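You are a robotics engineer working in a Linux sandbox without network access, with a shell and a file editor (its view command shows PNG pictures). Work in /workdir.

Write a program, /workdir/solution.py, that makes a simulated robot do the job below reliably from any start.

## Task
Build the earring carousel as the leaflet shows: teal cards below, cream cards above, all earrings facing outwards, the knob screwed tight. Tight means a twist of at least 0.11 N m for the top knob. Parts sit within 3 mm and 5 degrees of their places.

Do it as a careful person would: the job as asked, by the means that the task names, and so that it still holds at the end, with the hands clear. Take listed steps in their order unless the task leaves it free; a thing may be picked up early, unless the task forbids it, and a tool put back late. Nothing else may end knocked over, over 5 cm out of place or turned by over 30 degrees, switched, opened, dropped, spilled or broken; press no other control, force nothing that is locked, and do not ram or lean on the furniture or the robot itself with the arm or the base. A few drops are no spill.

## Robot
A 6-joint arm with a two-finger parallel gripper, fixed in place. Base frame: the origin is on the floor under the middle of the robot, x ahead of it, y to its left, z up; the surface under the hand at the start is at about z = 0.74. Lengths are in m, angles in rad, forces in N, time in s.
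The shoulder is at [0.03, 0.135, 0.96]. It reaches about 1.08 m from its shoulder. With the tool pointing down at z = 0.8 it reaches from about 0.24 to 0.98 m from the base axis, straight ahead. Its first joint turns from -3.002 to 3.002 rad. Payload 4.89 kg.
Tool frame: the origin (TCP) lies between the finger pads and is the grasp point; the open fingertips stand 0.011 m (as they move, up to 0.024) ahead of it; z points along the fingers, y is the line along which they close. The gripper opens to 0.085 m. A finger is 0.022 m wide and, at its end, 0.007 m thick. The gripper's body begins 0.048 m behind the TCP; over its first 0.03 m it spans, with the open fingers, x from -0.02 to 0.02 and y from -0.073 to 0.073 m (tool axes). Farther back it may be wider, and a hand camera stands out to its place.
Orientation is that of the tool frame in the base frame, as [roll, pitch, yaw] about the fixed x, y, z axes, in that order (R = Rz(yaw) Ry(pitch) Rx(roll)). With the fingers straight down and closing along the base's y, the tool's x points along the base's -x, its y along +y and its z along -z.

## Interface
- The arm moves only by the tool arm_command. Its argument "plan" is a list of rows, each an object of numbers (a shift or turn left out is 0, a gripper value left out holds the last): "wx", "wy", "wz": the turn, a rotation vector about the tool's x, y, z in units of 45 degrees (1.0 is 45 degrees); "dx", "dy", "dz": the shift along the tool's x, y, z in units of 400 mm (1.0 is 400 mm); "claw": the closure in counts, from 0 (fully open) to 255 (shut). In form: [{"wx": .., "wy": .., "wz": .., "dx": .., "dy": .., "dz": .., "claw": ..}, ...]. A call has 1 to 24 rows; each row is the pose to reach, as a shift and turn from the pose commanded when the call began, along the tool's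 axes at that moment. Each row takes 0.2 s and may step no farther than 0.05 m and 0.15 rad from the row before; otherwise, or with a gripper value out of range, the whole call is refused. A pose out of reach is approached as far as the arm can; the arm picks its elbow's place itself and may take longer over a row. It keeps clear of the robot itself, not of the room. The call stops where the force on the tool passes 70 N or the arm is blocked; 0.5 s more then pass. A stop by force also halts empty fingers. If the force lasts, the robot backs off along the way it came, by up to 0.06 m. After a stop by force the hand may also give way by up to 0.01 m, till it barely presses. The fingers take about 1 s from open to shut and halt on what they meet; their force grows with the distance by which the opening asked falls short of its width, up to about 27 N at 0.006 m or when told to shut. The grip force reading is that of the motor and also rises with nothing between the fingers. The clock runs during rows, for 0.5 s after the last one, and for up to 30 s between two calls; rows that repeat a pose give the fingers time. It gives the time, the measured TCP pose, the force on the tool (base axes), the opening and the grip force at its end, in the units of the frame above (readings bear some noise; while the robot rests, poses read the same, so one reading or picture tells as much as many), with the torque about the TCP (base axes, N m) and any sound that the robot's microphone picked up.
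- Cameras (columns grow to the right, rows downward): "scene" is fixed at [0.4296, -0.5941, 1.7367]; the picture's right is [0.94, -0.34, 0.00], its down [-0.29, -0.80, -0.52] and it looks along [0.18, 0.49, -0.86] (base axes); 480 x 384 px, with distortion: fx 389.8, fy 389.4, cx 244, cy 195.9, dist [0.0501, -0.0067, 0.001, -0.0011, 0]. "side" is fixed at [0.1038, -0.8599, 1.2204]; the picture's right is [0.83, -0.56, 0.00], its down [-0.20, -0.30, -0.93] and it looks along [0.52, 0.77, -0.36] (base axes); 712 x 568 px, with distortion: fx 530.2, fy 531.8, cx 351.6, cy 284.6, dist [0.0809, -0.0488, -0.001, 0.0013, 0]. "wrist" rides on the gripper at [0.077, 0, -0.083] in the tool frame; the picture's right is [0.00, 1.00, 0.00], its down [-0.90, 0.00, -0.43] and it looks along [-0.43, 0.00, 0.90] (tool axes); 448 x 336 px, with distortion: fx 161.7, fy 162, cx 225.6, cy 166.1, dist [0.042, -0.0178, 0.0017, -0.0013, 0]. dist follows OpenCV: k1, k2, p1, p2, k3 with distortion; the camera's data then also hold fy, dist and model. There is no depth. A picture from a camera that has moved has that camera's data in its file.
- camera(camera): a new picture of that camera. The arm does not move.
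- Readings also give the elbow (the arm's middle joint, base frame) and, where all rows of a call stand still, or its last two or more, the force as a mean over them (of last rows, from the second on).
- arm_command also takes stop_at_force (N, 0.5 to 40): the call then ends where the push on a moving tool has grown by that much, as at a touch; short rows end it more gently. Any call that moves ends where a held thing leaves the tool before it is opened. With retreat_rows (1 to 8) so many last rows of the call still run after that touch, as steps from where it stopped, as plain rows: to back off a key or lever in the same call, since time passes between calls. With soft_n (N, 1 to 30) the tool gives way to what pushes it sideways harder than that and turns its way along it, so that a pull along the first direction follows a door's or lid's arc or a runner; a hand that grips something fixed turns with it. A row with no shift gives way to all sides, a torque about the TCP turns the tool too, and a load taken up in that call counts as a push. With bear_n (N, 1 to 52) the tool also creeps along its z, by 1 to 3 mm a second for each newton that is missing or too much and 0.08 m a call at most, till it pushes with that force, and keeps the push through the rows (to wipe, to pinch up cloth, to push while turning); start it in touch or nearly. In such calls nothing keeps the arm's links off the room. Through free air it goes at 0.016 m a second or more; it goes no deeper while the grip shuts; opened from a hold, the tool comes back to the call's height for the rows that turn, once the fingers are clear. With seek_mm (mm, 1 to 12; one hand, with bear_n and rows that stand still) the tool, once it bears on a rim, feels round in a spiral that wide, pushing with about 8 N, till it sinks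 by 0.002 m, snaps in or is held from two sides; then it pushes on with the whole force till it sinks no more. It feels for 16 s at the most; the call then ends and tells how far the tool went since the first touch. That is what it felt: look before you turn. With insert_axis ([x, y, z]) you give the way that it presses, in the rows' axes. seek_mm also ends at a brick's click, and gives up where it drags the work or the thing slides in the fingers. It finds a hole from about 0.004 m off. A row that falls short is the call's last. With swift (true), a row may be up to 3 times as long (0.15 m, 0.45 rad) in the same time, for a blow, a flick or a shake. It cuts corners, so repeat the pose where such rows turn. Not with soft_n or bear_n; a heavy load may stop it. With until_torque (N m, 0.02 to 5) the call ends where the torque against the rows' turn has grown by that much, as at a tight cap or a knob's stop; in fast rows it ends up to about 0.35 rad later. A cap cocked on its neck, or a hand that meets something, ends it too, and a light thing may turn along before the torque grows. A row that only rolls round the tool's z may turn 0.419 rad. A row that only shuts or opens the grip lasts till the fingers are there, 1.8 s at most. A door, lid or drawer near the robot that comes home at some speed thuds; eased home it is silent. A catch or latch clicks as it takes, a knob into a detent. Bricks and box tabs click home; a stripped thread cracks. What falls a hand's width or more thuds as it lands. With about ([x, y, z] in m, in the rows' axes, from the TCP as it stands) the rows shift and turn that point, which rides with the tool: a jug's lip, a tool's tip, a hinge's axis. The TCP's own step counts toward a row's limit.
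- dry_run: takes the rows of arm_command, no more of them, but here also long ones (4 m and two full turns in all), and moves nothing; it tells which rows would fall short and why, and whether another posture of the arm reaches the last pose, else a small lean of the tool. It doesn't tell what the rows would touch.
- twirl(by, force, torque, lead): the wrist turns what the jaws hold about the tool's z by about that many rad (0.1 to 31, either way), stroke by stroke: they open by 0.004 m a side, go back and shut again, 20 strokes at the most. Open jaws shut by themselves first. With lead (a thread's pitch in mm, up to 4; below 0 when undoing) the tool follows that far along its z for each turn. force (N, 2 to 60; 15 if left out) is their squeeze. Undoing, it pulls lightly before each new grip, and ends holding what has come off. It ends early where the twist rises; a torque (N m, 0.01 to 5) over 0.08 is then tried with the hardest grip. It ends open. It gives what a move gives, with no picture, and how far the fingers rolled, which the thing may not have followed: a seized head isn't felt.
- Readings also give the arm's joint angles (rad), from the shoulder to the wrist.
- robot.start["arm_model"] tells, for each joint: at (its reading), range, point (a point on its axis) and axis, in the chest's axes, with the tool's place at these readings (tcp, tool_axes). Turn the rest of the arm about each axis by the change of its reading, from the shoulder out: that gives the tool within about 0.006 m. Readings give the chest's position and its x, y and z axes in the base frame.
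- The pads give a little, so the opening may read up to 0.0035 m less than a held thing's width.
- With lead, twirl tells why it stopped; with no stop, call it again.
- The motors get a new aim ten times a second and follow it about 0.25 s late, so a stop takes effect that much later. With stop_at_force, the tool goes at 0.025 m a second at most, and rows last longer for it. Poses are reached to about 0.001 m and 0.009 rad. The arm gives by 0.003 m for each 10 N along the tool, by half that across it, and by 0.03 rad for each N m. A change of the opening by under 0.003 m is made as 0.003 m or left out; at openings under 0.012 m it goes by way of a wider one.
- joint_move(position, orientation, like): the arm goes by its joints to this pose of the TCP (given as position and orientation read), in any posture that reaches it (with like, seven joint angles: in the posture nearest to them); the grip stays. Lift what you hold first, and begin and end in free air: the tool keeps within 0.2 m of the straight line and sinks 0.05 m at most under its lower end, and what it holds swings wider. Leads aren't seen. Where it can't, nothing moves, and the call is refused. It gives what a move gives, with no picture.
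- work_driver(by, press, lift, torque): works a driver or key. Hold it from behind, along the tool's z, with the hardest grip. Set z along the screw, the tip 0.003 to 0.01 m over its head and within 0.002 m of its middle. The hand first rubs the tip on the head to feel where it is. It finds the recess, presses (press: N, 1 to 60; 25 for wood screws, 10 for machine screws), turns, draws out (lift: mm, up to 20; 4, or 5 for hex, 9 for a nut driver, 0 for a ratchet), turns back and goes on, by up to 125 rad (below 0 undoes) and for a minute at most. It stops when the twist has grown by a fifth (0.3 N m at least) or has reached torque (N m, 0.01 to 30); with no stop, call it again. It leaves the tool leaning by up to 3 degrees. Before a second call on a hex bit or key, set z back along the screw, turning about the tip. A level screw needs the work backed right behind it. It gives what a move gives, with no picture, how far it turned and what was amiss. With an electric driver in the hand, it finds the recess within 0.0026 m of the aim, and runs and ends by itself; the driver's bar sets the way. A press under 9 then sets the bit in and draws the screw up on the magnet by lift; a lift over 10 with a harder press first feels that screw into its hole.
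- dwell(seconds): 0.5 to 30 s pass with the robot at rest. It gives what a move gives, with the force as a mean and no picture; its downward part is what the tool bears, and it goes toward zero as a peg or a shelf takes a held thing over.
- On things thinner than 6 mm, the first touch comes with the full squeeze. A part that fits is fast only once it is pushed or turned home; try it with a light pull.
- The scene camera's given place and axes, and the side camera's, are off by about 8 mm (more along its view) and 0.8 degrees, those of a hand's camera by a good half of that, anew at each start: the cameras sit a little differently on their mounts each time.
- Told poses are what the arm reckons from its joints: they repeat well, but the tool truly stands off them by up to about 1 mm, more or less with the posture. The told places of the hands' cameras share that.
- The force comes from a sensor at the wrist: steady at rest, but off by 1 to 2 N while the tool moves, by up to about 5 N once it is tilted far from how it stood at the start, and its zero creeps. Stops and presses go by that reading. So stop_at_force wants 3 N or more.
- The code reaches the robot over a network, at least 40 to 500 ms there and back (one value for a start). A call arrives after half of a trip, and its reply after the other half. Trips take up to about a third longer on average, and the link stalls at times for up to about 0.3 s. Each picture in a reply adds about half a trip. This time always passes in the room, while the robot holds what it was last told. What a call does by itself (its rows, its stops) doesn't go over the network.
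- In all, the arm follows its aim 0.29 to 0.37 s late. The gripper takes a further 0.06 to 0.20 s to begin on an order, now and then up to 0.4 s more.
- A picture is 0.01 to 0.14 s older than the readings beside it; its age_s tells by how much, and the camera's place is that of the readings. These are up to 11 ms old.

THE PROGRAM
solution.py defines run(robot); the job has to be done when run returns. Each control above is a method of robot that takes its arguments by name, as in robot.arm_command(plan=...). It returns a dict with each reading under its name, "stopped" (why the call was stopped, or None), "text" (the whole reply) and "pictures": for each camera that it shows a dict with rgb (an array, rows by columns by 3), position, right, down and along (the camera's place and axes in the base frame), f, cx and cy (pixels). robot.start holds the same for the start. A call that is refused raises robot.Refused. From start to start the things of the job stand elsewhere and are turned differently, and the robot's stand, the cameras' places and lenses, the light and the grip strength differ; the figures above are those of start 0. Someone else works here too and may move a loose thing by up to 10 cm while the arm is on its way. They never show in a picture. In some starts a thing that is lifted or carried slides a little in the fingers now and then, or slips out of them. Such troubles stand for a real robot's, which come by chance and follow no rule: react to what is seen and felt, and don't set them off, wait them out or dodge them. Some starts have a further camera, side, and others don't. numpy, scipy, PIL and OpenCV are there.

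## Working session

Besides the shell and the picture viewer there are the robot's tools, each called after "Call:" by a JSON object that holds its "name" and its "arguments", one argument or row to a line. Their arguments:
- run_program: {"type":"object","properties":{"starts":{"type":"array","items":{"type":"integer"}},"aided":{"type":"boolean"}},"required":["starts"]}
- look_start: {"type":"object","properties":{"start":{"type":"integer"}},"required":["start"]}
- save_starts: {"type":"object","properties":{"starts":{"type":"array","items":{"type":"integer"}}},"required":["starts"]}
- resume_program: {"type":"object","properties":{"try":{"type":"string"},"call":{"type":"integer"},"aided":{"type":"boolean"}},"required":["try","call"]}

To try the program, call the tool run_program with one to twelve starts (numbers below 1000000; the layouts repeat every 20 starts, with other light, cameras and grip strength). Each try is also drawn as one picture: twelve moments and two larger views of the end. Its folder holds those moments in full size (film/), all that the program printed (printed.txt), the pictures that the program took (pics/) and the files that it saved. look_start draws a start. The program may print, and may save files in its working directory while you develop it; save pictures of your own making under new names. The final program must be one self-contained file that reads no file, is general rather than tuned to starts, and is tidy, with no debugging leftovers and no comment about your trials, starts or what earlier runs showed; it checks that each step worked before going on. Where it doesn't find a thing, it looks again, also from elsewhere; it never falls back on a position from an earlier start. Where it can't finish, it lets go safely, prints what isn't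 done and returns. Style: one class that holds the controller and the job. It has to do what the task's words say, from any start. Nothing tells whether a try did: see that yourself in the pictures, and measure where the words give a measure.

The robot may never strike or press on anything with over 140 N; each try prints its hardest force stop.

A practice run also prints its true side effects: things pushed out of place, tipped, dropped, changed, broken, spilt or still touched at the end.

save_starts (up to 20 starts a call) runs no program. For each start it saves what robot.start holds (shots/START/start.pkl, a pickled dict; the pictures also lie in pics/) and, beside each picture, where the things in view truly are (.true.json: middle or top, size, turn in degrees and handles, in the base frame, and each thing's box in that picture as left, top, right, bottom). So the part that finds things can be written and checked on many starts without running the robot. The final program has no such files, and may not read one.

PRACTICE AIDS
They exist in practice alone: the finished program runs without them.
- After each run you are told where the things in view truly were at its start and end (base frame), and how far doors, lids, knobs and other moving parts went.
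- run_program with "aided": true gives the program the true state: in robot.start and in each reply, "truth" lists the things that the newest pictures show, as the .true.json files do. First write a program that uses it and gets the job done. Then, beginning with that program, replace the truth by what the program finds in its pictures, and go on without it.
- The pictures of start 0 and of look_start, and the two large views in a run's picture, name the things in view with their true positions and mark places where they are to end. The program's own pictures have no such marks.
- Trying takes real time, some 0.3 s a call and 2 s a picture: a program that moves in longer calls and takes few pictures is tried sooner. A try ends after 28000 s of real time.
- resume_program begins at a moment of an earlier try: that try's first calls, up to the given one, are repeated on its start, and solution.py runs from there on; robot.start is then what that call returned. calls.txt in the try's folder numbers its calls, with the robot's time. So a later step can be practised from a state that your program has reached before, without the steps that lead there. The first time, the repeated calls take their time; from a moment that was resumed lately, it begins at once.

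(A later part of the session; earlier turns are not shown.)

Call:
{"name": "run_program", "arguments": {
  "starts": [203,204,205,206,207,208,209,210,211,212,213,214],
  "aided": true
}}

```text
start 203: the program ran to its end; ended at 916 s after 436 calls; force stops 0; side effects: none; picture: runs/076_start203/film.png
truly, at the start (base frame, m): carousel foot middle [0.628, -0.001, 0.842], turned -95.0 degrees; bearing ring middle [0.637, 0.35, 0.745], turned 12.0 degrees; spacer tube middle [0.492, 0.218, 0.767], turned 173.0 degrees; large tier middle [0.62, 0.18, 0.76], turned -84.0 degrees; earring card middle [0.759, 0.251, 0.782], turned -85.0 degrees; earring card middle [0.777, 0.048, 0.782], turned -85.0 degrees; earring card middle [0.693, -0.202, 0.782], turned -80.0 degrees; earring card middle [0.704, -0.269, 0.782], turned -80.0 degrees; small tier middle [0.485, -0.2, 0.775], turned 87.0 degrees; earring card middle [0.765, 0.183, 0.782], turned -85.0 degrees; earring card middle [0.783, -0.02, 0.782], turned -85.0 degrees; earring card middle [0.681, -0.135, 0.782], turned -80.0 degrees; earring card middle [0.727, -0.403, 0.782], turned -80.0 degrees; top knob middle [0.539, -0.379, 0.749], turned -95.0 degrees; card rack middle [0.706, -0.269, 0.751], turned -80.0 degrees; earring card middle [0.716, -0.336, 0.782], turned -80.0 degrees
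truly, at the end (base frame, m): carousel foot middle [0.628, -0.001, 0.842], turned -95.0 degrees; bearing ring middle [0.628, -0.002, 0.761], turned 34.0 degrees; spacer tube middle [0.628, -0.001, 0.834], turned 171.0 degrees; large tier middle [0.628, -0.002, 0.786], turned -90.0 degrees; earring card middle [0.567, -0.002, 0.806], turned -90.0 degrees; earring card middle [0.688, -0.003, 0.806], turned 90.0 degrees; earring card middle [0.627, 0.059, 0.806], turned 180.0 degrees; earring card middle [0.628, -0.062, 0.806], turned 0.0 degrees; small tier middle [0.628, -0.001, 0.896], turned 90.0 degrees; earring card middle [0.627, -0.044, 0.901], turned 0.0 degrees; earring card middle [0.628, 0.041, 0.901], turned 180.0 degrees; earring card middle [0.67, -0.002, 0.901], turned 90.0 degrees; earring card middle [0.585, -0.001, 0.901], turned -90.0 degrees; top knob middle [0.628, -0.001, 0.941], turned -87.0 degrees; card rack middle [0.707, -0.269, 0.751], turned -80.0 degrees; earring card middle [0.717, -0.336, 0.782], turned -80.0 degrees
The carousel is built.

start 204: the program ran to its end; ended at 1285 s after 513 calls; force stops 0; side effects: none; picture: runs/076_start204/film.png
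truly, at the start (base frame, m): carousel foot middle [0.591, -0.166, 0.842], turned -94.0 degrees; bearing ring middle [0.609, 0.195, 0.745], turned 50.0 degrees; spacer tube middle [0.55, 0.229, 0.767], turned -92.0 degrees; large tier middle [0.591, 0.057, 0.76], turned 89.0 degrees; earring card middle [0.754, 0.245, 0.782], turned -78.0 degrees; earring card middle [0.797, 0.046, 0.782], turned -78.0 degrees; earring card middle [0.752, -0.28, 0.782], turned -86.0 degrees; earring card middle [0.756, -0.348, 0.782], turned -86.0 degrees; small tier middle [0.54, -0.413, 0.775], turned 1.0 degrees; earring card middle [0.768, 0.179, 0.782], turned -78.0 degrees; earring card middle [0.811, -0.021, 0.782], turned -78.0 degrees; earring card middle [0.747, -0.213, 0.782], turned -86.0 degrees; earring card middle [0.766, -0.484, 0.782], turned -86.0 degrees; top knob middle [0.743, -0.62, 0.749], turned 9.0 degrees
truly, at the end (base frame, m): carousel foot middle [0.591, -0.166, 0.842], turned -94.0 degrees; bearing ring middle [0.591, -0.166, 0.761], turned -19.0 degrees; spacer tube middle [0.591, -0.166, 0.834], turned -82.0 degrees; large tier middle [0.591, -0.166, 0.786], turned 71.0 degrees; earring card middle [0.61, -0.108, 0.806], turned 161.0 degrees; earring card middle [0.572, -0.224, 0.806], turned -19.0 degrees; earring card middle [0.648, -0.185, 0.806], turned 71.0 degrees; earring card middle [0.534, -0.146, 0.806], turned -109.0 degrees; small tier middle [0.591, -0.165, 0.896], turned -18.0 degrees; earring card middle [0.578, -0.206, 0.901], turned -18.0 degrees; earring card middle [0.631, -0.179, 0.901], turned 72.0 degrees; earring card middle [0.603, -0.125, 0.901], turned 162.0 degrees; earring card middle [0.55, -0.153, 0.901], turned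 -108.0 degrees; top knob middle [0.591, -0.166, 0.941], turned 15.0 degrees; card rack middle [0.757, -0.348, 0.751], turned -86.0 degrees; earring card middle [0.783, 0.113, 0.782], turned -78.0 degrees
Setback at teal card 4: the arm stopped in row 4: the held thing left the tool; the commanded pose is now the measured one.
Setback at cream card 2: the arm stopped in row 20: the held thing left the tool; the commanded pose is now the measured one.
Setback at cream card 4: the arm stopped in row 4: the held thing left the tool; the commanded pose is now the measured one.
The carousel is built.

start 205: the program ran to its end; ended at 992 s after 402 calls; force stops 0; side effects: none; picture: runs/076_start205/film.png
truly, at the start (base frame, m): carousel foot middle [0.632, -0.101, 0.842], turned 21.0 degrees; bearing ring middle [1.007, 0.184, 0.745], turned -172.0 degrees; spacer tube middle [0.677, 0.358, 0.767], turned -74.0 degrees; large tier middle [0.575, 0.157, 0.76], turned -152.0 degrees; earring card middle [0.819, 0.391, 0.782], turned -79.0 degrees; earring card middle [0.857, 0.191, 0.782], turned -79.0 degrees; earring card middle [0.847, -0.141, 0.782], turned -95.0 degrees; earring card middle [0.841, -0.209, 0.782], turned -95.0 degrees; small tier middle [0.635, -0.289, 0.775], turned -122.0 degrees; earring card middle [0.831, 0.325, 0.782], turned -79.0 degrees; earring card middle [0.87, 0.124, 0.782], turned -79.0 degrees; earring card middle [0.853, -0.074, 0.782], turned -95.0 degrees; earring card middle [0.83, -0.345, 0.782], turned -95.0 degrees; top knob middle [0.751, -0.44, 0.749], turned 165.0 degrees; earring card middle [0.836, -0.277, 0.782], turned -95.0 degrees; card rack middle [0.843, -0.209, 0.751], turned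 -95.0 degrees
truly, at the end (base frame, m): carousel foot middle [0.632, -0.101, 0.842], turned 21.0 degrees; bearing ring middle [0.632, -0.101, 0.761], turned -169.0 degrees; spacer tube middle [0.632, -0.1, 0.834], turned -73.0 degrees; large tier middle [0.632, -0.1, 0.786], turned -160.0 degrees; earring card middle [0.689, -0.079, 0.806], turned 110.0 degrees; earring card middle [0.575, -0.12, 0.806], turned -70.0 degrees; earring card middle [0.611, -0.043, 0.806], turned -160.0 degrees; earring card middle [0.652, -0.157, 0.806], turned 20.0 degrees; small tier middle [0.632, -0.1, 0.896], turned -160.0 degrees; earring card middle [0.646, -0.14, 0.901], turned 20.0 degrees; earring card middle [0.617, -0.06, 0.901], turned -160.0 degrees; earring card middle [0.671, -0.085, 0.901], turned 110.0 degrees; earring card middle [0.592, -0.116, 0.901], turned -70.0 degrees; top knob middle [0.632, -0.101, 0.941], turned 172.0 degrees; earring card middle [0.835, -0.277, 0.782], turned -95.0 degrees; card rack middle [0.843, -0.209, 0.751], turned -95.0 degrees
The carousel is built.

start 206: the program ran to its end; ended at 1108 s after 438 calls; force stops 0; side effects: none; picture: runs/076_start206/film.png
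truly, at the start (base frame, m): carousel foot middle [0.585, -0.198, 0.842], turned -90.0 degrees; bearing ring middle [0.86, -0.101, 0.745], turned -102.0 degrees; spacer tube middle [0.666, -0.052, 0.767], turned -161.0 degrees; large tier middle [0.518, -0.015, 0.76], turned -93.0 degrees; earring card middle [0.724, 0.147, 0.782], turned -84.0 degrees; earring card middle [0.747, -0.056, 0.782], turned -84.0 degrees; earring card middle [0.727, -0.364, 0.782], turned -90.0 degrees; earring card middle [0.727, -0.432, 0.782], turned -90.0 degrees; small tier middle [0.619, -0.365, 0.775], turned -176.0 degrees; earring card middle [0.731, 0.079, 0.782], turned -84.0 degrees; earring card middle [0.754, -0.123, 0.782], turned -84.0 degrees; earring card middle [0.728, -0.296, 0.782], turned -90.0 degrees; earring card middle [0.727, -0.568, 0.782], turned -90.0 degrees; top knob middle [0.433, -0.296, 0.749], turned 113.0 degrees
truly, at the end (base frame, m): carousel foot middle [0.585, -0.198, 0.842], turned -90.0 degrees; spacer tube middle [0.584, -0.198, 0.834], turned -157.0 degrees; large tier middle [0.584, -0.198, 0.786], turned -92.0 degrees; earring card middle [0.585, -0.138, 0.806], turned 178.0 degrees; earring card middle [0.583, -0.259, 0.806], turned -2.0 degrees; earring card middle [0.645, -0.201, 0.806], turned 88.0 degrees; earring card middle [0.524, -0.198, 0.806], turned -92.0 degrees; small tier middle [0.585, -0.198, 0.896], turned 178.0 degrees; earring card middle [0.624, -0.199, 0.901], turned 88.0 degrees; earring card middle [0.583, -0.24, 0.901], turned -2.0 degrees; earring card middle [0.586, -0.156, 0.901], turned 178.0 degrees; earring card middle [0.542, -0.198, 0.901], turned -92.0 degrees; top knob middle [0.585, -0.198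, 0.941], turned 97.0 degrees; earring card middle [0.74, 0.012, 0.782], turned -84.0 degrees; card rack middle [0.741, 0.012, 0.751], turned -84.0 degrees; card rack middle [0.729, -0.432, 0.751], turned -90.0 degrees
Setback at teal card 1: the arm stopped in row 4: the held thing left the tool; the commanded pose is now the measured one.
The carousel is built.

start 207: the program ran to its end; ended at 1000 s after 415 calls; force stops 0; side effects: none; picture: runs/076_start207/film.png
truly, at the start (base frame, m): carousel foot middle [0.448, -0.451, 0.842], turned -22.0 degrees; bearing ring middle [0.634, -0.566, 0.745], turned -15.0 degrees; spacer tube middle [0.526, -0.125, 0.767], turned 50.0 degrees; large tier middle [0.599, -0.327, 0.76], turned 135.0 degrees; earring card middle [0.909, -0.282, 0.782], turned -137.0 degrees; earring card middle [0.759, -0.42, 0.782], turned -137.0 degrees; earring card middle [0.375, -0.733, 0.782], turned -136.0 degrees; earring card middle [0.326, -0.78, 0.782], turned -136.0 degrees; small tier middle [0.242, -0.567, 0.775], turned -41.0 degrees; earring card middle [0.859, -0.328, 0.782], turned -137.0 degrees; earring card middle [0.709, -0.466, 0.782], turned -137.0 degrees; earring card middle [0.424, -0.685, 0.782], turned -136.0 degrees; earring card middle [0.229, -0.875, 0.782], turned -136.0 degrees; top knob middle [0.234, -0.961, 0.749], turned -102.0 degrees; earring card middle [0.278, -0.828, 0.782], turned -136.0 degrees; card rack middle [0.328, -0.782, 0.751], turned -136.0 degrees
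truly, at the end (base frame, m): carousel foot middle [0.448, -0.451, 0.842], turned -22.0 degrees; bearing ring middle [0.448, -0.451, 0.761], turned -40.0 degrees; spacer tube middle [0.448, -0.451, 0.834], turned 46.0 degrees; large tier middle [0.448, -0.451, 0.786], turned 132.0 degrees; earring card middle [0.407, -0.407, 0.806], turned -138.0 degrees; earring card middle [0.492, -0.41, 0.806], turned 132.0 degrees; earring card middle [0.488, -0.496, 0.806], turned 42.0 degrees; earring card middle [0.403, -0.492, 0.806], turned -48.0 degrees; small tier middle [0.448, -0.451, 0.896], turned -47.0 degrees; earring card middle [0.42, -0.419, 0.901], turned -137.0 degrees; earring card middle [0.48, -0.422, 0.901], turned 133.0 degrees; earring card middle [0.477, -0.481, 0.901], turned 43.0 degrees; earring card middle [0.418, -0.479, 0.901], turned -47.0 degrees; top knob middle [0.448, -0.451, 0.941], turned -121.0 degrees; earring card middle [0.81, -0.374, 0.782], turned -137.0 degrees; card rack middle [0.811, -0.375, 0.751], turned -137.0 degrees
The carousel is built.

start 208: the program ran to its end; ended at 1039 s after 457 calls; force stops 0; side effects: none; picture: runs/076_start208/film.png
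truly, at the start (base frame, m): carousel foot middle [0.64, -0.178, 0.842], turned 119.0 degrees; bearing ring middle [0.758, 0.367, 0.745], turned 171.0 degrees; spacer tube middle [0.776, 0.04, 0.767], turned -51.0 degrees; large tier middle [0.646, 0.202, 0.76], turned 46.0 degrees; earring card middle [0.891, 0.217, 0.782], turned -97.0 degrees; earring card middle [0.864, 0.015, 0.782], turned -97.0 degrees; earring card middle [0.873, -0.331, 0.782], turned -104.0 degrees; earring card middle [0.857, -0.397, 0.782], turned -104.0 degrees; small tier middle [0.686, -0.381, 0.775], turned 51.0 degrees; earring card middle [0.882, 0.15, 0.782], turned -97.0 degrees; earring card middle [0.856, -0.053, 0.782], turned -97.0 degrees; earring card middle [0.889, -0.265, 0.782], turned -104.0 degrees; earring card middle [0.824, -0.529, 0.782], turned -104.0 degrees; top knob middle [0.793, -0.146, 0.749], turned -80.0 degrees
truly, at the end (base frame, m): carousel foot middle [0.64, -0.178, 0.842], turned 119.0 degrees; bearing ring middle [0.64, -0.178, 0.761], turned 175.0 degrees; spacer tube middle [0.64, -0.179, 0.834], turned -61.0 degrees; large tier middle [0.64, -0.179, 0.786], turned 45.0 degrees; earring card middle [0.683, -0.136, 0.806], turned 135.0 degrees; earring card middle [0.683, -0.22, 0.806], turned 45.0 degrees; earring card middle [0.597, -0.136, 0.806], turned -135.0 degrees; earring card middle [0.598, -0.222, 0.806], turned -45.0 degrees; small tier middle [0.64, -0.178, 0.896], turned 44.0 degrees; earring card middle [0.67, -0.149, 0.901], turned 134.0 degrees; earring card middle [0.669, -0.209, 0.901], turned 44.0 degrees; earring card middle [0.61, -0.148, 0.901], turned -136.0 degrees; earring card middle [0.609, -0.208, 0.901],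 turned -46.0 degrees; top knob middle [0.64, -0.178, 0.941], turned -75.0 degrees; earring card middle [0.841, -0.463, 0.782], turned -104.0 degrees; card rack middle [0.859, -0.397, 0.751], turned -104.0 degrees
Setback at the small tier: the fingers did not close on the small tier.
The carousel is built.

start 209: the program ran to its end; ended at 1266 s after 511 calls; force stops 0; side effects: none; picture: runs/076_start209/film.png
truly, at the start (base frame, m): carousel foot middle [0.607, -0.035, 0.842], turned -56.0 degrees; bearing ring middle [0.887, 0.292, 0.745], turned -19.0 degrees; spacer tube middle [0.562, 0.434, 0.767], turned -1.0 degrees; large tier middle [0.646, 0.164, 0.76], turned -97.0 degrees; earring card middle [0.893, 0.216, 0.782], turned -86.0 degrees; earring card middle [0.908, 0.013, 0.782], turned -86.0 degrees; earring card middle [0.766, -0.274, 0.782], turned -93.0 degrees; earring card middle [0.762, -0.342, 0.782], turned -93.0 degrees; small tier middle [0.613, -0.237, 0.775], turned -68.0 degrees; earring card middle [0.898, 0.149, 0.782], turned -86.0 degrees; earring card middle [0.913, -0.055, 0.782], turned -86.0 degrees; earring card middle [0.769, -0.206, 0.782], turned -93.0 degrees; earring card middle [0.756, -0.478, 0.782], turned -93.0 degrees; top knob middle [0.86, -0.406, 0.749], turned 13.0 degrees; card rack middle [0.764, -0.342, 0.751], turned -93.0 degrees; earring card middle [0.759, -0.41, 0.782], turned -93.0 degrees
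truly, at the end (base frame, m): carousel foot middle [0.607, -0.035, 0.842], turned -56.0 degrees; bearing ring middle [0.607, -0.035, 0.761], turned -22.0 degrees; spacer tube middle [0.606, -0.036, 0.834], turned -2.0 degrees; large tier middle [0.606, -0.036, 0.786], turned -113.0 degrees; earring card middle [0.551, -0.012, 0.806], turned -113.0 degrees; earring card middle [0.662, -0.059, 0.806], turned 67.0 degrees; earring card middle [0.583, -0.092, 0.806], turned -23.0 degrees; earring card middle [0.63, 0.019, 0.806], turned 157.0 degrees; small tier middle [0.606, -0.036, 0.896], turned -113.0 degrees; earring card middle [0.591, -0.072, 0.901], turned -23.0 degrees; earring card middle [0.567, -0.02, 0.901], turned -113.0 degrees; earring card middle [0.623, 0.004, 0.901], turned 157.0 degrees; earring card middle [0.646, -0.052, 0.901], turned 67.0 degrees; top knob middle [0.607, -0.035, 0.941], turned 15.0 degrees; earring card middle [0.903, 0.081, 0.782], turned -86.0 degrees; card rack middle [0.764, -0.342, 0.751], turned -93.0 degrees
Setback at the spacer: the spacer is not seen in its place.
Setback at the spacer: the spacer is not seen in its place.
Setback at cream card 2: the arm stopped in row 4: the held thing left the tool; the commanded pose is now the measured one.
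The carousel is built.

start 210: the program ran to its end; ended at 971 s after 420 calls; force stops 0; side effects: none; picture: runs/076_start210/film.png
truly, at the start (base frame, m): carousel foot middle [0.607, 0.173, 0.842], turned -102.0 degrees; bearing ring middle [0.756, 0.241, 0.745], turned 83.0 degrees; spacer tube middle [0.913, 0.558, 0.767], turned -125.0 degrees; large tier middle [0.487, 0.422, 0.76], turned -96.0 degrees; earring card middle [0.735, 0.631, 0.782], turned -90.0 degrees; earring card middle [0.736, 0.427, 0.782], turned -90.0 degrees; earring card middle [0.773, 0.077, 0.782], turned -84.0 degrees; earring card middle [0.78, 0.009, 0.782], turned -84.0 degrees; small tier middle [0.641, -0.018, 0.775], turned -117.0 degrees; earring card middle [0.736, 0.563, 0.782], turned -90.0 degrees; earring card middle [0.736, 0.359, 0.782], turned -90.0 degrees; earring card middle [0.766, 0.144, 0.782], turned -84.0 degrees; earring card middle [0.793, -0.126, 0.782], turned -84.0 degrees; top knob middle [0.52, -0.115, 0.749], turned -161.0 degrees; earring card middle [0.786, -0.059, 0.782], turned -84.0 degrees; card rack middle [0.782, 0.009, 0.751], turned -84.0 degrees
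truly, at the end (base frame, m): carousel foot middle [0.607, 0.173, 0.842], turned -102.0 degrees; bearing ring middle [0.607, 0.172, 0.761], turned 154.0 degrees; spacer tube middle [0.606, 0.173, 0.834], turned -111.0 degrees; large tier middle [0.607, 0.172, 0.786], turned -111.0 degrees; earring card middle [0.551, 0.195, 0.806], turned -111.0 degrees; earring card middle [0.629, 0.229, 0.806], turned 159.0 degrees; earring card middle [0.586, 0.115, 0.806], turned -21.0 degrees; earring card middle [0.663, 0.15, 0.806], turned 69.0 degrees; small tier middle [0.606, 0.173, 0.896], turned -110.0 degrees; earring card middle [0.567, 0.189, 0.901], turned -110.0 degrees; earring card middle [0.592, 0.133, 0.901], turned -20.0 degrees; earring card middle [0.622, 0.212, 0.901], turned 160.0 degrees; earring card middle [0.646, 0.159, 0.901], turned 70.0 degrees; top knob middle [0.607, 0.173, 0.941], turned -159.0 degrees; earring card middle [0.736, 0.495, 0.782], turned -90.0 degrees; card rack middle [0.738, 0.495, 0.751], turned -90.0 degrees
The carousel is built.

start 211: the program ran to its end; ended at 1323 s after 598 calls; force stops 0; side effects: none; picture: runs/076_start211/film.png
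truly, at the start (base frame, m): carousel foot middle [0.532, -0.056, 0.842], turned 172.0 degrees; bearing ring middle [0.886, 0.09, 0.745], turned 169.0 degrees; spacer tube middle [0.885, 0.333, 0.767], turned 95.0 degrees; large tier middle [0.509, 0.149, 0.76], turned 127.0 degrees; earring card middle [0.717, 0.298, 0.782], turned -93.0 degrees; earring card middle [0.708, 0.094, 0.782], turned -93.0 degrees; earring card middle [0.692, -0.143, 0.782], turned -81.0 degrees; earring card middle [0.703, -0.211, 0.782], turned -81.0 degrees; small tier middle [0.493, -0.291, 0.775], turned 84.0 degrees; earring card middle [0.714, 0.23, 0.782], turned -93.0 degrees; earring card middle [0.705, 0.026, 0.782], turned -93.0 degrees; earring card middle [0.681, -0.076, 0.782], turned -81.0 degrees; earring card middle [0.725, -0.345, 0.782], turned -81.0 degrees; top knob middle [0.58, -0.431, 0.749], turned -57.0 degrees; earring card middle [0.711, 0.162, 0.782], turned -93.0 degrees; card rack middle [0.713, 0.162, 0.751], turned -93.0 degrees
truly, at the end (base frame, m): carousel foot middle [0.532, -0.056, 0.842], turned 172.0 degrees; bearing ring middle [0.532, -0.057, 0.761], turned 111.0 degrees; spacer tube middle [0.533, -0.056, 0.834], turned 92.0 degrees; large tier middle [0.533, -0.056, 0.786], turned 113.0 degrees; earring card middle [0.588, -0.033, 0.806], turned 113.0 degrees; earring card middle [0.509, 0.0, 0.806], turned -157.0 degrees; earring card middle [0.557, -0.112, 0.806], turned 23.0 degrees; earring card middle [0.477, -0.08, 0.806], turned -67.0 degrees; small tier middle [0.532, -0.056, 0.896], turned 113.0 degrees; earring card middle [0.549, -0.096, 0.901], turned 23.0 degrees; earring card middle [0.571, -0.041, 0.901], turned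 113.0 degrees; earring card middle [0.516, -0.018, 0.901], turned -157.0 degrees; earring card middle [0.494, -0.074, 0.901], turned -67.0 degrees; top knob middle [0.532, -0.056, 0.941], turned -50.0 degrees; card rack middle [0.705, -0.21, 0.751], turned -81.0 degrees; earring card middle [0.714, -0.278, 0.782], turned -81.0 degrees
Setback at the spacer: the spacer is not seen in its place.
Setback at the spacer: the spacer is not seen in its place.
Setback at the spacer: the spacer is not seen in its place.
Setback at the spacer: the spacer is not seen in its place.
The carousel is built.

start 212: the program ran to its end; ended at 1047 s after 418 calls; force stops 0; side effects: none; picture: runs/076_start212/film.png
truly, at the start (base frame, m): carousel foot middle [0.655, -0.044, 0.842], turned -105.0 degrees; bearing ring middle [0.573, 0.361, 0.745], turned -157.0 degrees; spacer tube middle [0.649, 0.474, 0.767], turned 87.0 degrees; large tier middle [0.596, 0.182, 0.76], turned -155.0 degrees; earring card middle [0.847, 0.406, 0.782], turned -88.0 degrees; earring card middle [0.854, 0.202, 0.782], turned -88.0 degrees; earring card middle [0.798, -0.146, 0.782], turned -94.0 degrees; earring card middle [0.793, -0.214, 0.782], turned -94.0 degrees; small tier middle [0.424, -0.233, 0.775], turned 86.0 degrees; earring card middle [0.849, 0.338, 0.782], turned -88.0 degrees; earring card middle [0.857, 0.134, 0.782], turned -88.0 degrees; earring card middle [0.802, -0.078, 0.782], turned -94.0 degrees; earring card middle [0.784, -0.35, 0.782], turned -94.0 degrees; top knob middle [0.648, -0.364, 0.749], turned -147.0 degrees; earring card middle [0.789, -0.282, 0.782], turned -94.0 degrees; card rack middle [0.795, -0.214, 0.751], turned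 -94.0 degrees
truly, at the end (base frame, m): carousel foot middle [0.655, -0.044, 0.842], turned -105.0 degrees; bearing ring middle [0.656, -0.045, 0.761], turned -158.0 degrees; spacer tube middle [0.655, -0.045, 0.834], turned 61.0 degrees; large tier middle [0.655, -0.045, 0.786], turned -159.0 degrees; earring card middle [0.712, -0.023, 0.806], turned 111.0 degrees; earring card middle [0.599, -0.067, 0.806], turned -69.0 degrees; earring card middle [0.676, -0.1, 0.806], turned 21.0 degrees; earring card middle [0.633, 0.012, 0.806], turned -159.0 degrees; small tier middle [0.655, -0.045, 0.896], turned 112.0 degrees; earring card middle [0.64, -0.005, 0.901], turned -158.0 degrees; earring card middle [0.616, -0.06, 0.901], turned -68.0 degrees; earring card middle [0.694, -0.03, 0.901], turned 112.0 degrees; earring card middle [0.671, -0.085, 0.901], turned 22.0 degrees; top knob middle [0.655, -0.044, 0.941], turned -145.0 degrees; card rack middle [0.795, -0.214, 0.751], turned -94.0 degrees; earring card middle [0.788, -0.282, 0.782], turned -94.0 degrees
The carousel is built.

start 213: the program ran to its end; ended at 896 s after 395 calls; force stops 0; side effects: none; picture: runs/076_start213/film.png
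truly, at the start (base frame, m): carousel foot middle [0.636, -0.115, 0.842], turned 17.0 degrees; bearing ring middle [0.883, 0.186, 0.745], turned -119.0 degrees; spacer tube middle [0.907, -0.067, 0.767], turned -18.0 degrees; large tier middle [0.611, 0.109, 0.76], turned -112.0 degrees; earring card middle [0.78, 0.196, 0.782], turned -83.0 degrees; earring card middle [0.805, -0.007, 0.782], turned -83.0 degrees; earring card middle [0.839, -0.29, 0.782], turned -92.0 degrees; earring card middle [0.836, -0.358, 0.782], turned -92.0 degrees; small tier middle [0.669, -0.335, 0.775], turned 168.0 degrees; earring card middle [0.788, 0.128, 0.782], turned -83.0 degrees; earring card middle [0.814, -0.074, 0.782], turned -83.0 degrees; earring card middle [0.842, -0.222, 0.782], turned -92.0 degrees; earring card middle [0.83, -0.494, 0.782], turned -92.0 degrees; top knob middle [0.629, -0.454, 0.749], turned 80.0 degrees
truly, at the end (base frame, m): carousel foot middle [0.636, -0.115, 0.842], turned 17.0 degrees; spacer tube middle [0.637, -0.115, 0.834], turned -21.0 degrees; large tier middle [0.637, -0.115, 0.786], turned -133.0 degrees; earring card middle [0.676, -0.072, 0.806], turned 137.0 degrees; earring card middle [0.681, -0.155, 0.806], turned 47.0 degrees; earring card middle [0.596, -0.16, 0.806], turned -43.0 degrees; earring card middle [0.593, -0.073, 0.806], turned -133.0 degrees; small tier middle [0.636, -0.114, 0.896], turned 138.0 degrees; earring card middle [0.665, -0.084, 0.901], turned 138.0 degrees; earring card middle [0.668, -0.143, 0.901], turned 48.0 degrees; earring card middle [0.605, -0.086, 0.901], turned -132.0 degrees; earring card middle [0.608, -0.146, 0.901], turned -42.0 degrees; top knob middle [0.636, -0.115, 0.941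], turned 88.0 degrees; earring card middle [0.797, 0.061, 0.782], turned -83.0 degrees; card rack middle [0.799, 0.061, 0.751], turned -83.0 degrees
The carousel is built.

start 214: the program ran to its end; ended at 1036 s after 422 calls; force stops 0; side effects: none; picture: runs/076_start214/film.png
truly, at the start (base frame, m): carousel foot middle [0.649, -0.251, 0.842], turned 170.0 degrees; bearing ring middle [0.57, 0.277, 0.745], turned 94.0 degrees; spacer tube middle [0.759, 0.253, 0.767], turned 179.0 degrees; large tier middle [0.556, -0.02, 0.76], turned 169.0 degrees; earring card middle [0.856, 0.143, 0.782], turned -99.0 degrees; earring card middle [0.826, -0.059, 0.782], turned -99.0 degrees; earring card middle [0.802, -0.364, 0.782], turned -90.0 degrees; earring card middle [0.801, -0.432, 0.782], turned -90.0 degrees; small tier middle [0.577, -0.514, 0.775], turned 179.0 degrees; earring card middle [0.846, 0.075, 0.782], turned -99.0 degrees; earring card middle [0.816, -0.126, 0.782], turned -99.0 degrees; earring card middle [0.802, -0.296, 0.782], turned -90.0 degrees; earring card middle [0.801, -0.568, 0.782], turned -90.0 degrees; top knob middle [0.79, -0.643, 0.749], turned -22.0 degrees
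truly, at the end (base frame, m): carousel foot middle [0.649, -0.251, 0.842], turned 170.0 degrees; bearing ring middle [0.65, -0.252, 0.761], turned 91.0 degrees; spacer tube middle [0.649, -0.251, 0.834], turned 180.0 degrees; large tier middle [0.649, -0.251, 0.786], turned 157.0 degrees; earring card middle [0.625, -0.306, 0.806], turned -23.0 degrees; earring card middle [0.705, -0.275, 0.806], turned 67.0 degrees; earring card middle [0.674, -0.196, 0.806], turned 157.0 degrees; earring card middle [0.593, -0.227, 0.806], turned -113.0 degrees; small tier middle [0.649, -0.251, 0.896], turned 157.0 degrees; earring card middle [0.666, -0.212, 0.901], turned 157.0 degrees; earring card middle [0.689, -0.267, 0.901], turned 67.0 degrees; earring card middle [0.633, -0.29, 0.901], turned -23.0 degrees; earring card middle [0.61, -0.235, 0.901], turned -113.0 degrees; top knob middle [0.649, -0.251, 0.941], turned -17.0 degrees; card rack middle [0.803, -0.432, 0.751], turned -90.0 degrees; earring card middle [0.837, 0.008, 0.782], turned -99.0 degrees
Setback at the knob: the knob is not where it was.
The carousel is built.
```

```bash
cd /workdir; grep -c BUG runs/076*/log.txt | grep -v ":0"; for r in 209 211; do echo $r; sed -n '/STEP 7/,/STEP 8/p' runs/076_start$r/log.txt | grep -v "search" | cut -c1-170 | head -45; done; grep -h "seated spacer" runs/076*/log.txt | cut -c1-110
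```

```text
209
[172 394s] STEP 7 the spacer
[172 394s] PICK spacer tilt 40 gyaw 67.5 roll -0.7 span 0.42 gaps [20. 20. 20. 20. 20. 20. 20.]
[175 402s]   measure spacer v [39] True 72/72 move [-0.4  0.9  0.   0.   0.   1.1] err [-0.5  0.2 -0.1] yaw 0.0 tilt 0
[178 405s]   measure spacer v [39, 40] True 147/157 move [ 0.2 -0.2  0.   0.   0.   0.3] err [-0.3  0.  -0.1] yaw 0.0 tilt 0
[183 414s]   hold CHANGED 40 spacer v 41 46/54 move [ 0.2  0.2 -1.   0.  -0.1  1.3] err [ 0.3  0.7 -0.3] yaw 0.0 tilt 0
[183 414s]   picked w 0.0211 err [ 0.3  0.7 -0.3] yaw 0.0 tilt 0
[183 414s]   ENTER roll -1.8 gaps [20.  14.8 16.3 20.  20.  20.  20. ] held err [ 0.3  0.7 -0.3] yaw 0.0 tilt 0
[186 421s]   hold kept 48 spacer v 42 30/81 move [ 0.   0.   4.4  0.  -0.1  0. ] err [-0.2  0.4 -1.1] yaw 0.0 tilt 0
[186 421s]   measure foot v [42] True 75/79 move [-0.6 -1.1  0.   0.   0.  -0.1] err [-0.9 -0.7 -1.1] yaw 0.0 tilt 0
[189 431s]   entered [-0.6 -1.1] h 116.5 F [2.8, 1.6, 0.5]
[190 437s]   let go at 0.1 F [5.1, 2.8, 5.8]
[195 444s]   measure foot v [43] False 71/125 move [-0.3 -2.   0.   0.   0.  -0.2] err [-0.3  0.4 -1.1] yaw 0.0 tilt 0
[198 449s]   measure foot v [44] False 73/132 move [-1.5 -1.2  0.   0.   0.   0.8] err [-0.3  0.4 -1.1] yaw 0.0 tilt 0
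[201 455s]   measure foot v [45] False 71/126 move [-0.3  1.1  0.   0.   0.   4.6] err [-0.3  0.4 -1.1] yaw 0.0 tilt 0
[204 460s]   measure foot v [46] False 62/133 move [1.3 0.8 0.  0.  0.  4. ] err [-0.3  0.4 -1.1] yaw 0.0 tilt 0
[204 460s] PRINT Setback at the spacer: the spacer is not seen in its place.
[209 468s]   LOST ['spacer'] v 47
[215 481s]   LOCATED spacer at [605.7 -34.8  93.7] lean 0 x_up 0.00 top 0 base foot err [-0.3  0.2 -0.9] yaw 0.0 tilt 0
[218 487s]   measure foot v [50] False 75/132 move [-1.4 -0.9  0.   0.   0.   1.8] err [-0.3  0.4 -1.1] yaw 0.0 tilt 0
[221 492s]   measure foot v [51] False 76/133 move [-1.3 -2.   0.   0.   0.  -0.3] err [-0.3  0.4 -1.1] yaw 0.0 tilt 0
[224 497s]   measure foot v [52] False 73/141 move [ 0.7 -2.1  0.   0.   0.  -0.6] err [-0.3  0.4 -1.1] yaw 0.0 tilt 0
[228 508s]   measure foot v [53] False 71/125 move [0.1 1.4 0.  0.  0.  4.9] err [-0.3  0.4 -1.1] yaw 0.0 tilt 0
[228 508s] PRINT Setback at the spacer: the spacer is not seen in its place.
[233 515s]   LOST ['spacer'] v 54
[242 535s]   LOCATED spacer at [605.  -32.9  94.3] lean 7 x_up -0.01 top -69 base None err [-1.   2.1 -0.3] yaw 0.0 tilt 0
[242 535s] PICK spacer tilt -47 gyaw 90.0 roll 0.4 span 0.58 gaps [20.  13.9 16.3 20.  20.  20.  20. ]
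[250 559s]   picked w 0.0211 err [-1.2  3.2  0.7] yaw 0.0 tilt 0
[252 559s]    SLIDE spacer world [ 0.4 -0.8 -0.9] tilt 0.0 -> 3.0 at [0.581, 0.216, 0.798] after 10.5 w 0.0211
[252 564s]    STOP [4] row 12: the force on the tool changed by  [0.5828, 0.213, 0.7959] [1.8, 1.0, 1.7] 0.0211 
[253 567s]   let go at 1.4 F [1.8, 1.0, 1.7]
[261 581s]   LOCATED spacer at [582.2 215.1  26.7] lean 0 x_up 0.00 top 0 base None err [ 0.2  0.1 -0.9] yaw 0.0 tilt 0
[261 581s] PICK spacer tilt 40 gyaw 135.0 roll 1.5 span 0.46 gaps [20. 20. 20. 20. 20. 20. 20.]
[264 589s]   measure spacer v [60] True 74/74 move [-0.6  0.8  0.   0.   0.   0.6] err [ 0.5 -0.9 -0.9] yaw 0.0 tilt 0
[267 592s]   measure spacer v [60, 61] True 156/159 move [ 0.  -0.2  0.   0.   0.  -3.4] err [ 0.5 -0.8 -0.9] yaw 0.0 tilt 0
[272 601s]   hold CHANGED 44 spacer v 62 48/53 move [-0.2  0.   1.1 -0.   0.1  2.1] err [ 0.  -0.4 -1.2] yaw 0.0 tilt 0
[272 601s]   picked w 0.0211 err [ 0.  -0.4 -1.2] yaw 0.0 tilt 0
[272 601s]   ENTER roll 1.1 gaps [20.  15.  16.4 20.  20.  20.  20. ] held err [ 0.  -0.4 -1.2] yaw 0.0 tilt 0
[275 607s]   hold kept 40 spacer v 63 25/78 move [ 0. -0.  0. -0. -0. -0.] err [ 0.6 -0.6 -1.4] yaw 0.0 tilt 0
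[275 607s]   measure foot v [63] True 47/53 move [-0.4 -1.   0.   0.   0.  -0. ] err [-0.7 -0.7 -1.1] yaw 0.0 tilt 0
[278 617s]   entered [-0.   1.1] h 116.9 F [-0.6, -0.7, -1.1]
[279 623s]   let go at -0.7 F [-1.8, -0.2, 1.4]
[284 631s]   measure foot v [64] False 71/123 move [-0.5  0.4  0.   0.   0.   1.9] err [-0.3  0.4 -1.1] yaw 0.0 tilt 0
[287 637s]   measure foot v [65] False 70/136 move [-1.6 -1.1  0.   0.   0.   1.7] err [-0.3  0.4 -1.1] yaw 0.0 tilt 0
[290 643s]   measure foot v [66] False 78/134 move [-0.1 -2.1  0.   0.   0.  -0. ] err [-0.3  0.4 -1.1] yaw 0.0 tilt 0
[294 654s]   measure foot v [67] False 62/121 move [ 1.   0.7  0.   0.   0.  -5.7] err [-0.3  0.4 -1.1] yaw 0.0 tilt 0
211
[186 378s] STEP 7 the spacer
[186 378s] PICK spacer tilt 40 gyaw 67.5 roll -1.0 span 0.68 gaps [20. 20. 20. 20. 20. 20. 20.]
[190 386s]   measure spacer v [41] True 74/74 move [ 0.1 -0.   0.   0.   0.  -0.6] err [-1.3 -0.9  1. ] yaw 0.0 tilt 0
[193 389s]   measure spacer v [41, 42] True 153/158 move [-0.3  0.   0.   0.   0.  -0.6] err [-1.6 -0.9  1. ] yaw 0.0 tilt 0
[198 396s]   hold CHANGED 15 spacer v 43 23/84 move [-0.   0.7 -1.9 -0.   0.  -1.8] err [-1.7 -1.9  0.9] yaw 0.0 tilt 0
[198 396s]   picked w 0.0211 err [-1.7 -1.9  0.9] yaw 0.0 tilt 0
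[198 396s]   ENTER roll -2.1 gaps [20.  14.2 15.6 20.  20.  20.  20. ] held err [-1.7 -1.9  0.9] yaw 0.0 tilt 0
[202 404s]   hold kept 45 spacer v 44 44/49 move [-0.  -0.   0.3  0.  -0.  -0.1] err [-2.  -2.   0.8] yaw 0.0 tilt 0
[202 404s]   measure foot v [44] True 56/66 move [ 0.  -1.7  0.   0.   0.   0.1] err [-0.2 -0.6  0. ] yaw 0.0 tilt 0
[205 413s]   entered [ 0.  -1.7] h 117.5 F [-5.3, -3.5, 0.0]
[205 413s]    STOP [10] row 10: the force on the tool changed by  [0.5289, -0.0648, 0.8972] [-4.5, -5.6, -3.6] 0.0211 
[207 420s]   let go at 0.4 F [-7.6, -4.3, 1.0]
[212 427s]   measure foot v [45] True 95/142 move [ 0.6 -2.8  0.   0.   0.  -0.1] err [ 0.4 -1.7  0. ] yaw 0.0 tilt 0
[215 432s]   measure foot v [46] False 80/138 move [-1.8  1.5  0.   0.   0.  -0.9] err [ 0.4 -1.7  0. ] yaw 0.0 tilt 0
[218 437s]   measure foot v [47] True 91/144 move [-0.   2.7  0.   0.   0.  -0.1] err [0.3 1.1 0. ] yaw 0.0 tilt 0
[221 442s]   measure foot v [48] True 84/134 move [ 1.6 -1.5  0.   0.   0.  -0.9] err [ 1.9 -0.4  0. ] yaw 0.0 tilt 0
[221 442s] PRINT Setback at the spacer: the spacer is not seen in its place.
[226 448s]   LOST ['spacer'] v 49
[274 546s]   LOCATED spacer at [533.1 -55.9  93.4] lean 0 x_up 0.00 top 0 base foot err [ 0.1  0.1 -0.1] yaw 0.0 tilt 0
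[277 559s]   measure foot v [66] True 101/146 move [-3.2  0.4  0.   0.   0.   1. ] err [-1.2 -0.1  0. ] yaw 0.0 tilt 0
[280 564s]   measure foot v [67] True 80/116 move [ 1.6 -1.6  0.   0.   0.   0. ] err [ 0.4 -1.6  0. ] yaw 0.0 tilt 0
[284 572s]   measure foot v [68] True 87/146 move [0.  2.7 0.  0.  0.  0.8] err [0.4 1.1 0. ] yaw 0.0 tilt 0
[287 577s]   measure foot v [69] True 86/131 move [ 1.2 -1.7  0.   0.   0.  -1.3] err [ 1.6 -0.7  0. ] yaw 0.0 tilt 0
[287 577s] PRINT Setback at the spacer: the spacer is not seen in its place.
[292 583s]   LOST ['spacer'] v 70
[301 601s]   LOCATED spacer at [533.9 -56.9  93.1] lean 0 x_up 0.00 top 0 base foot err [ 0.9 -0.9 -0.4] yaw 0.0 tilt 0
[304 606s]   measure foot v [74] True 100/144 move [-2.6  1.   0.   0.   0.   0.2] err [-1.   0.4  0. ] yaw 0.0 tilt 0
[307 611s]   measure foot v [75] True 91/130 move [ 1.2 -1.9  0.   0.   0.   0.3] err [ 0.2 -1.6  0. ] yaw 0.0 tilt 0
[311 620s]   measure foot v [76] True 86/145 move [ 0.3  2.8  0.   0.   0.  -0.1] err [0.5 1.2 0. ] yaw 0.0 tilt 0
[314 625s]   measure foot v [77] True 88/136 move [ 1.6 -1.4  0.   0.   0.  -0.5] err [ 2.  -0.2  0. ] yaw 0.0 tilt 0
[314 625s] PRINT Setback at the spacer: the spacer is not seen in its place.
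[319 630s]   LOST ['spacer'] v 78
[361 701s]   LOCATED spacer at [533.7 -56.9  92.6] lean 0 x_up 0.00 top 0 base foot err [ 0.7 -0.9 -0.9] yaw 0.0 tilt 0
[364 713s]   measure foot v [93] True 85/139 move [-1.8 -1.9  0.   0.   0.   0.1] err [ 0.2 -2.1  0. ] yaw 0.0 tilt 0
[367 718s]   measure foot v [94] True 92/135 move [-1.6  2.4  0.   0.   0.  -0.3] err [-1.4  0.3  0. ] yaw 0.0 tilt 0
[370 722s]   measure foot v [95] False 66/134 move [ 1.6  1.5  0.   0.   0.  -0.5] err [-1.4  0.3  0. ] yaw 0.0 tilt 0
[373 727s]   measure foot v [96] True 95/145 move [ 2.9 -0.8  0.   0.   0.   0.5] err [ 1.5 -0.5  0. ] yaw 0.0 tilt 0
[373 727s] PRINT Setback at the spacer: the spacer is not seen in its place.
[378 733s]   LOST ['spacer'] v 97
[387 750s]   LOCATED spacer at [533.8 -56.8  93. ] lean 0 x_up 0.00 top 0 base foot err [ 0.8 -0.8 -0.4] yaw 0.0 tilt 0
[390 756s]   measure foot v [101] True 103/148 move [-3.1  0.7  0.   0.   0.  -0.1] err [-1.6  0.2  0. ] yaw 0.0 tilt 0
[393 760s]   measure foot v [102] True 88/136 move [ 1.1 -2.   0.   0.   0.   0.1] err [-0.5 -1.8  0. ] yaw 0.0 tilt 0
[393 760s]   seated spacer 7/7 move [-0.1 -0.1  0.9  0.   0.   0. ] err [-1.5 -1.8  0. ] yaw 0.0 tilt 0
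[393 760s] STEP 8 the check of the teal cards
[214 389s]   seated spacer 8/8 move [-0.1 -0.1  1.3  0.   0.  -0. ] err [ 0.1  1.3 -0.8] yaw 0.0 tilt 0
[215 466s]   seated spacer 7/7 move [ 0.2  0.1 -0.1  0.   0.  -0. ] err [ 0.1 -0.9  0.2] yaw 0.0 tilt 0
[195 415s]   seated spacer 8/8 move [-0.   0.1  0.2  0.   0.  -0. ] err [-1.8 -0.3 -0.6] yaw 0.0 tilt 0
[228 488s]   seated spacer 8/8 move [ 0.1  0.1  1.9  0.   0.  -0. ] err [-1.7  0.  -0.4] yaw 0.0 tilt 0
[195 406s]   seated spacer 8/8 move [-0.2  0.1  1.4  0.   0.   0. ] err [1.3 0.3 0.3] yaw 0.0 tilt 0
[213 424s]   seated spacer 8/8 move [ 0.  -0.3 -0.1  0.   0.  -0. ] err [-0.7  1.4 -0.5] yaw 0.0 tilt 0
[294 654s]   seated spacer 8/8 move [-0.1  0.1  0.8  0.   0.  -0. ] err [ 0.7  1.4 -1.1] yaw 0.0 tilt 0
[194 403s]   seated spacer 9/9 move [ 0.  0.  1.  0.  0. -0.] err [-0.9 -0.1 -0.4] yaw 0.0 tilt 0
[393 760s]   seated spacer 7/7 move [-0.1 -0.1  0.9  0.   0.   0. ] err [-1.5 -1.8  0. ] yaw 0.0 tilt 0
[203 447s]   seated spacer 9/9 move [0.1 0.  1.3 0.  0.  0. ] err [-0.1  0.7  0.2] yaw 0.0 tilt 0
[199 383s]   seated spacer 8/8 move [ 0.1 -0.  -0.6  0.   0.  -0. ] err [-0.5 -0.1 -1. ] yaw 0.0 tilt 0
[196 422s]   seated spacer 7/7 move [-0.2 -0.  -0.5  0.   0.   0. ] err [ 0.5  0.7 -0.5] yaw 0.0 tilt 0
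```

```bash
cd /workdir; grep -h "seated spacer" runs/06*/log.txt | cut -c1-80 | tail -8; for n in "ring" "large tier" "small tier" knob; do echo $n; grep -h "seated $n" runs/076*/log.txt | awk '{for(i=1;i<=NF;i++) if($i ~ /\//) printf "%s ",$i}'; echo;  grep -h "seated $n" runs/06[5-8]*/log.txt | awk '{for(i=1;i<=NF;i++) if($i ~ /\//) printf "%s ",$i}' | cut -c1-120; echo; done; diff src_069/d_see.py src/d_see.py; diff src_069/b_vision.py src/b_vision.py;  diff src_069/a_geom.py src/a_geom.py; python3 show.py 2 3 076_start209:43 076_start209:44 076_start209:45 076_start211:45 076_start211:46 076_start211:47
```

```text
[409 925s]   seated spacer 12/16 move [ 0.1 -0.  -1.4  0.   0.  -0. ] err [-0.7 
[516 1185s]   seated spacer 12/16 move [0.2 0.1 0.3 0.  0.  0. ] err [0.1 0.5 0.
[363 768s]   seated spacer 16/16 move [-0.3 -0.2  0.   0.   0.  -0. ] err [-0.1 
[358 742s]   seated spacer 11/15 move [ 0.   0.1 -0.4  0.   0.  -0. ] err [-0.5 
[607 1239s]   seated spacer 15/17 move [ 0.3 -0.  -0.   0.   0.  -0. ] err [-0.9
[509 1151s]   seated spacer 16/16 move [-0.  -0.2 -0.6  0.   0.   0. ] err [ 0.5
[349 697s]   seated spacer 13/17 move [ 0.  -0.   0.1  0.   0.   0. ] err [-1.2 
[91 1183s]   seated spacer 12/16 move [-0.  -0.  -0.3  0.   0.  -0. ] err [-0.1 
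ring
31/33 30/33 31/34 32/33 31/33 31/34 29/34 32/33 30/33 32/34 31/33 30/34 
36/42 36/42 38/42 38/41 41/43 39/41 35/42 36/41 41/43 33/40 39/41 36/40 40/42 34/41 39/41 38/41 38/41 39/41 33/42 38/41 

large tier
238/238 237/237 239/239 234/235 238/240 239/239 238/238 237/237 235/235 240/240 233/235 235/235 
235/235 235/235 237/237 240/240 237/237 240/240 238/238 236/236 237/240 240/241 241/241 236/236 238/238 235/235 237/237 

small tier
205/224 211/228 211/228 209/225 207/225 204/221 210/226 213/231 207/224 208/224 208/225 209/227 
208/224 207/224 211/226 208/225 212/227 207/224 208/224 204/220 206/223 208/221 208/226 205/222 199/228 207/223 207/225 

knob
29/42 23/41 25/42 22/41 23/41 27/42 25/42 26/42 31/42 26/42 23/42 27/42 
21/42 23/42 29/42 28/42 28/42 23/42 29/42 28/42 26/42 22/42 27/41 22/41 32/42 25/41 25/41 29/42 23/41 25/42 26/42 27/30 

110,111c110,111
<             if (cost < best[0] + 50 and self.can_reach(pose)
<                     and self.gaps(pose, FULL_OPENING, obstacles, loaded=True).min() > 0.9 * ROOM):
---
>             gaps = (self.gaps(pose, width, obstacles, loaded=True).min() for width in (FULL_OPENING, 20 * MM))
>             if cost < best[0] + 50 and self.can_reach(pose) and all(gap > 0.9 * ROOM for gap in gaps):
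```

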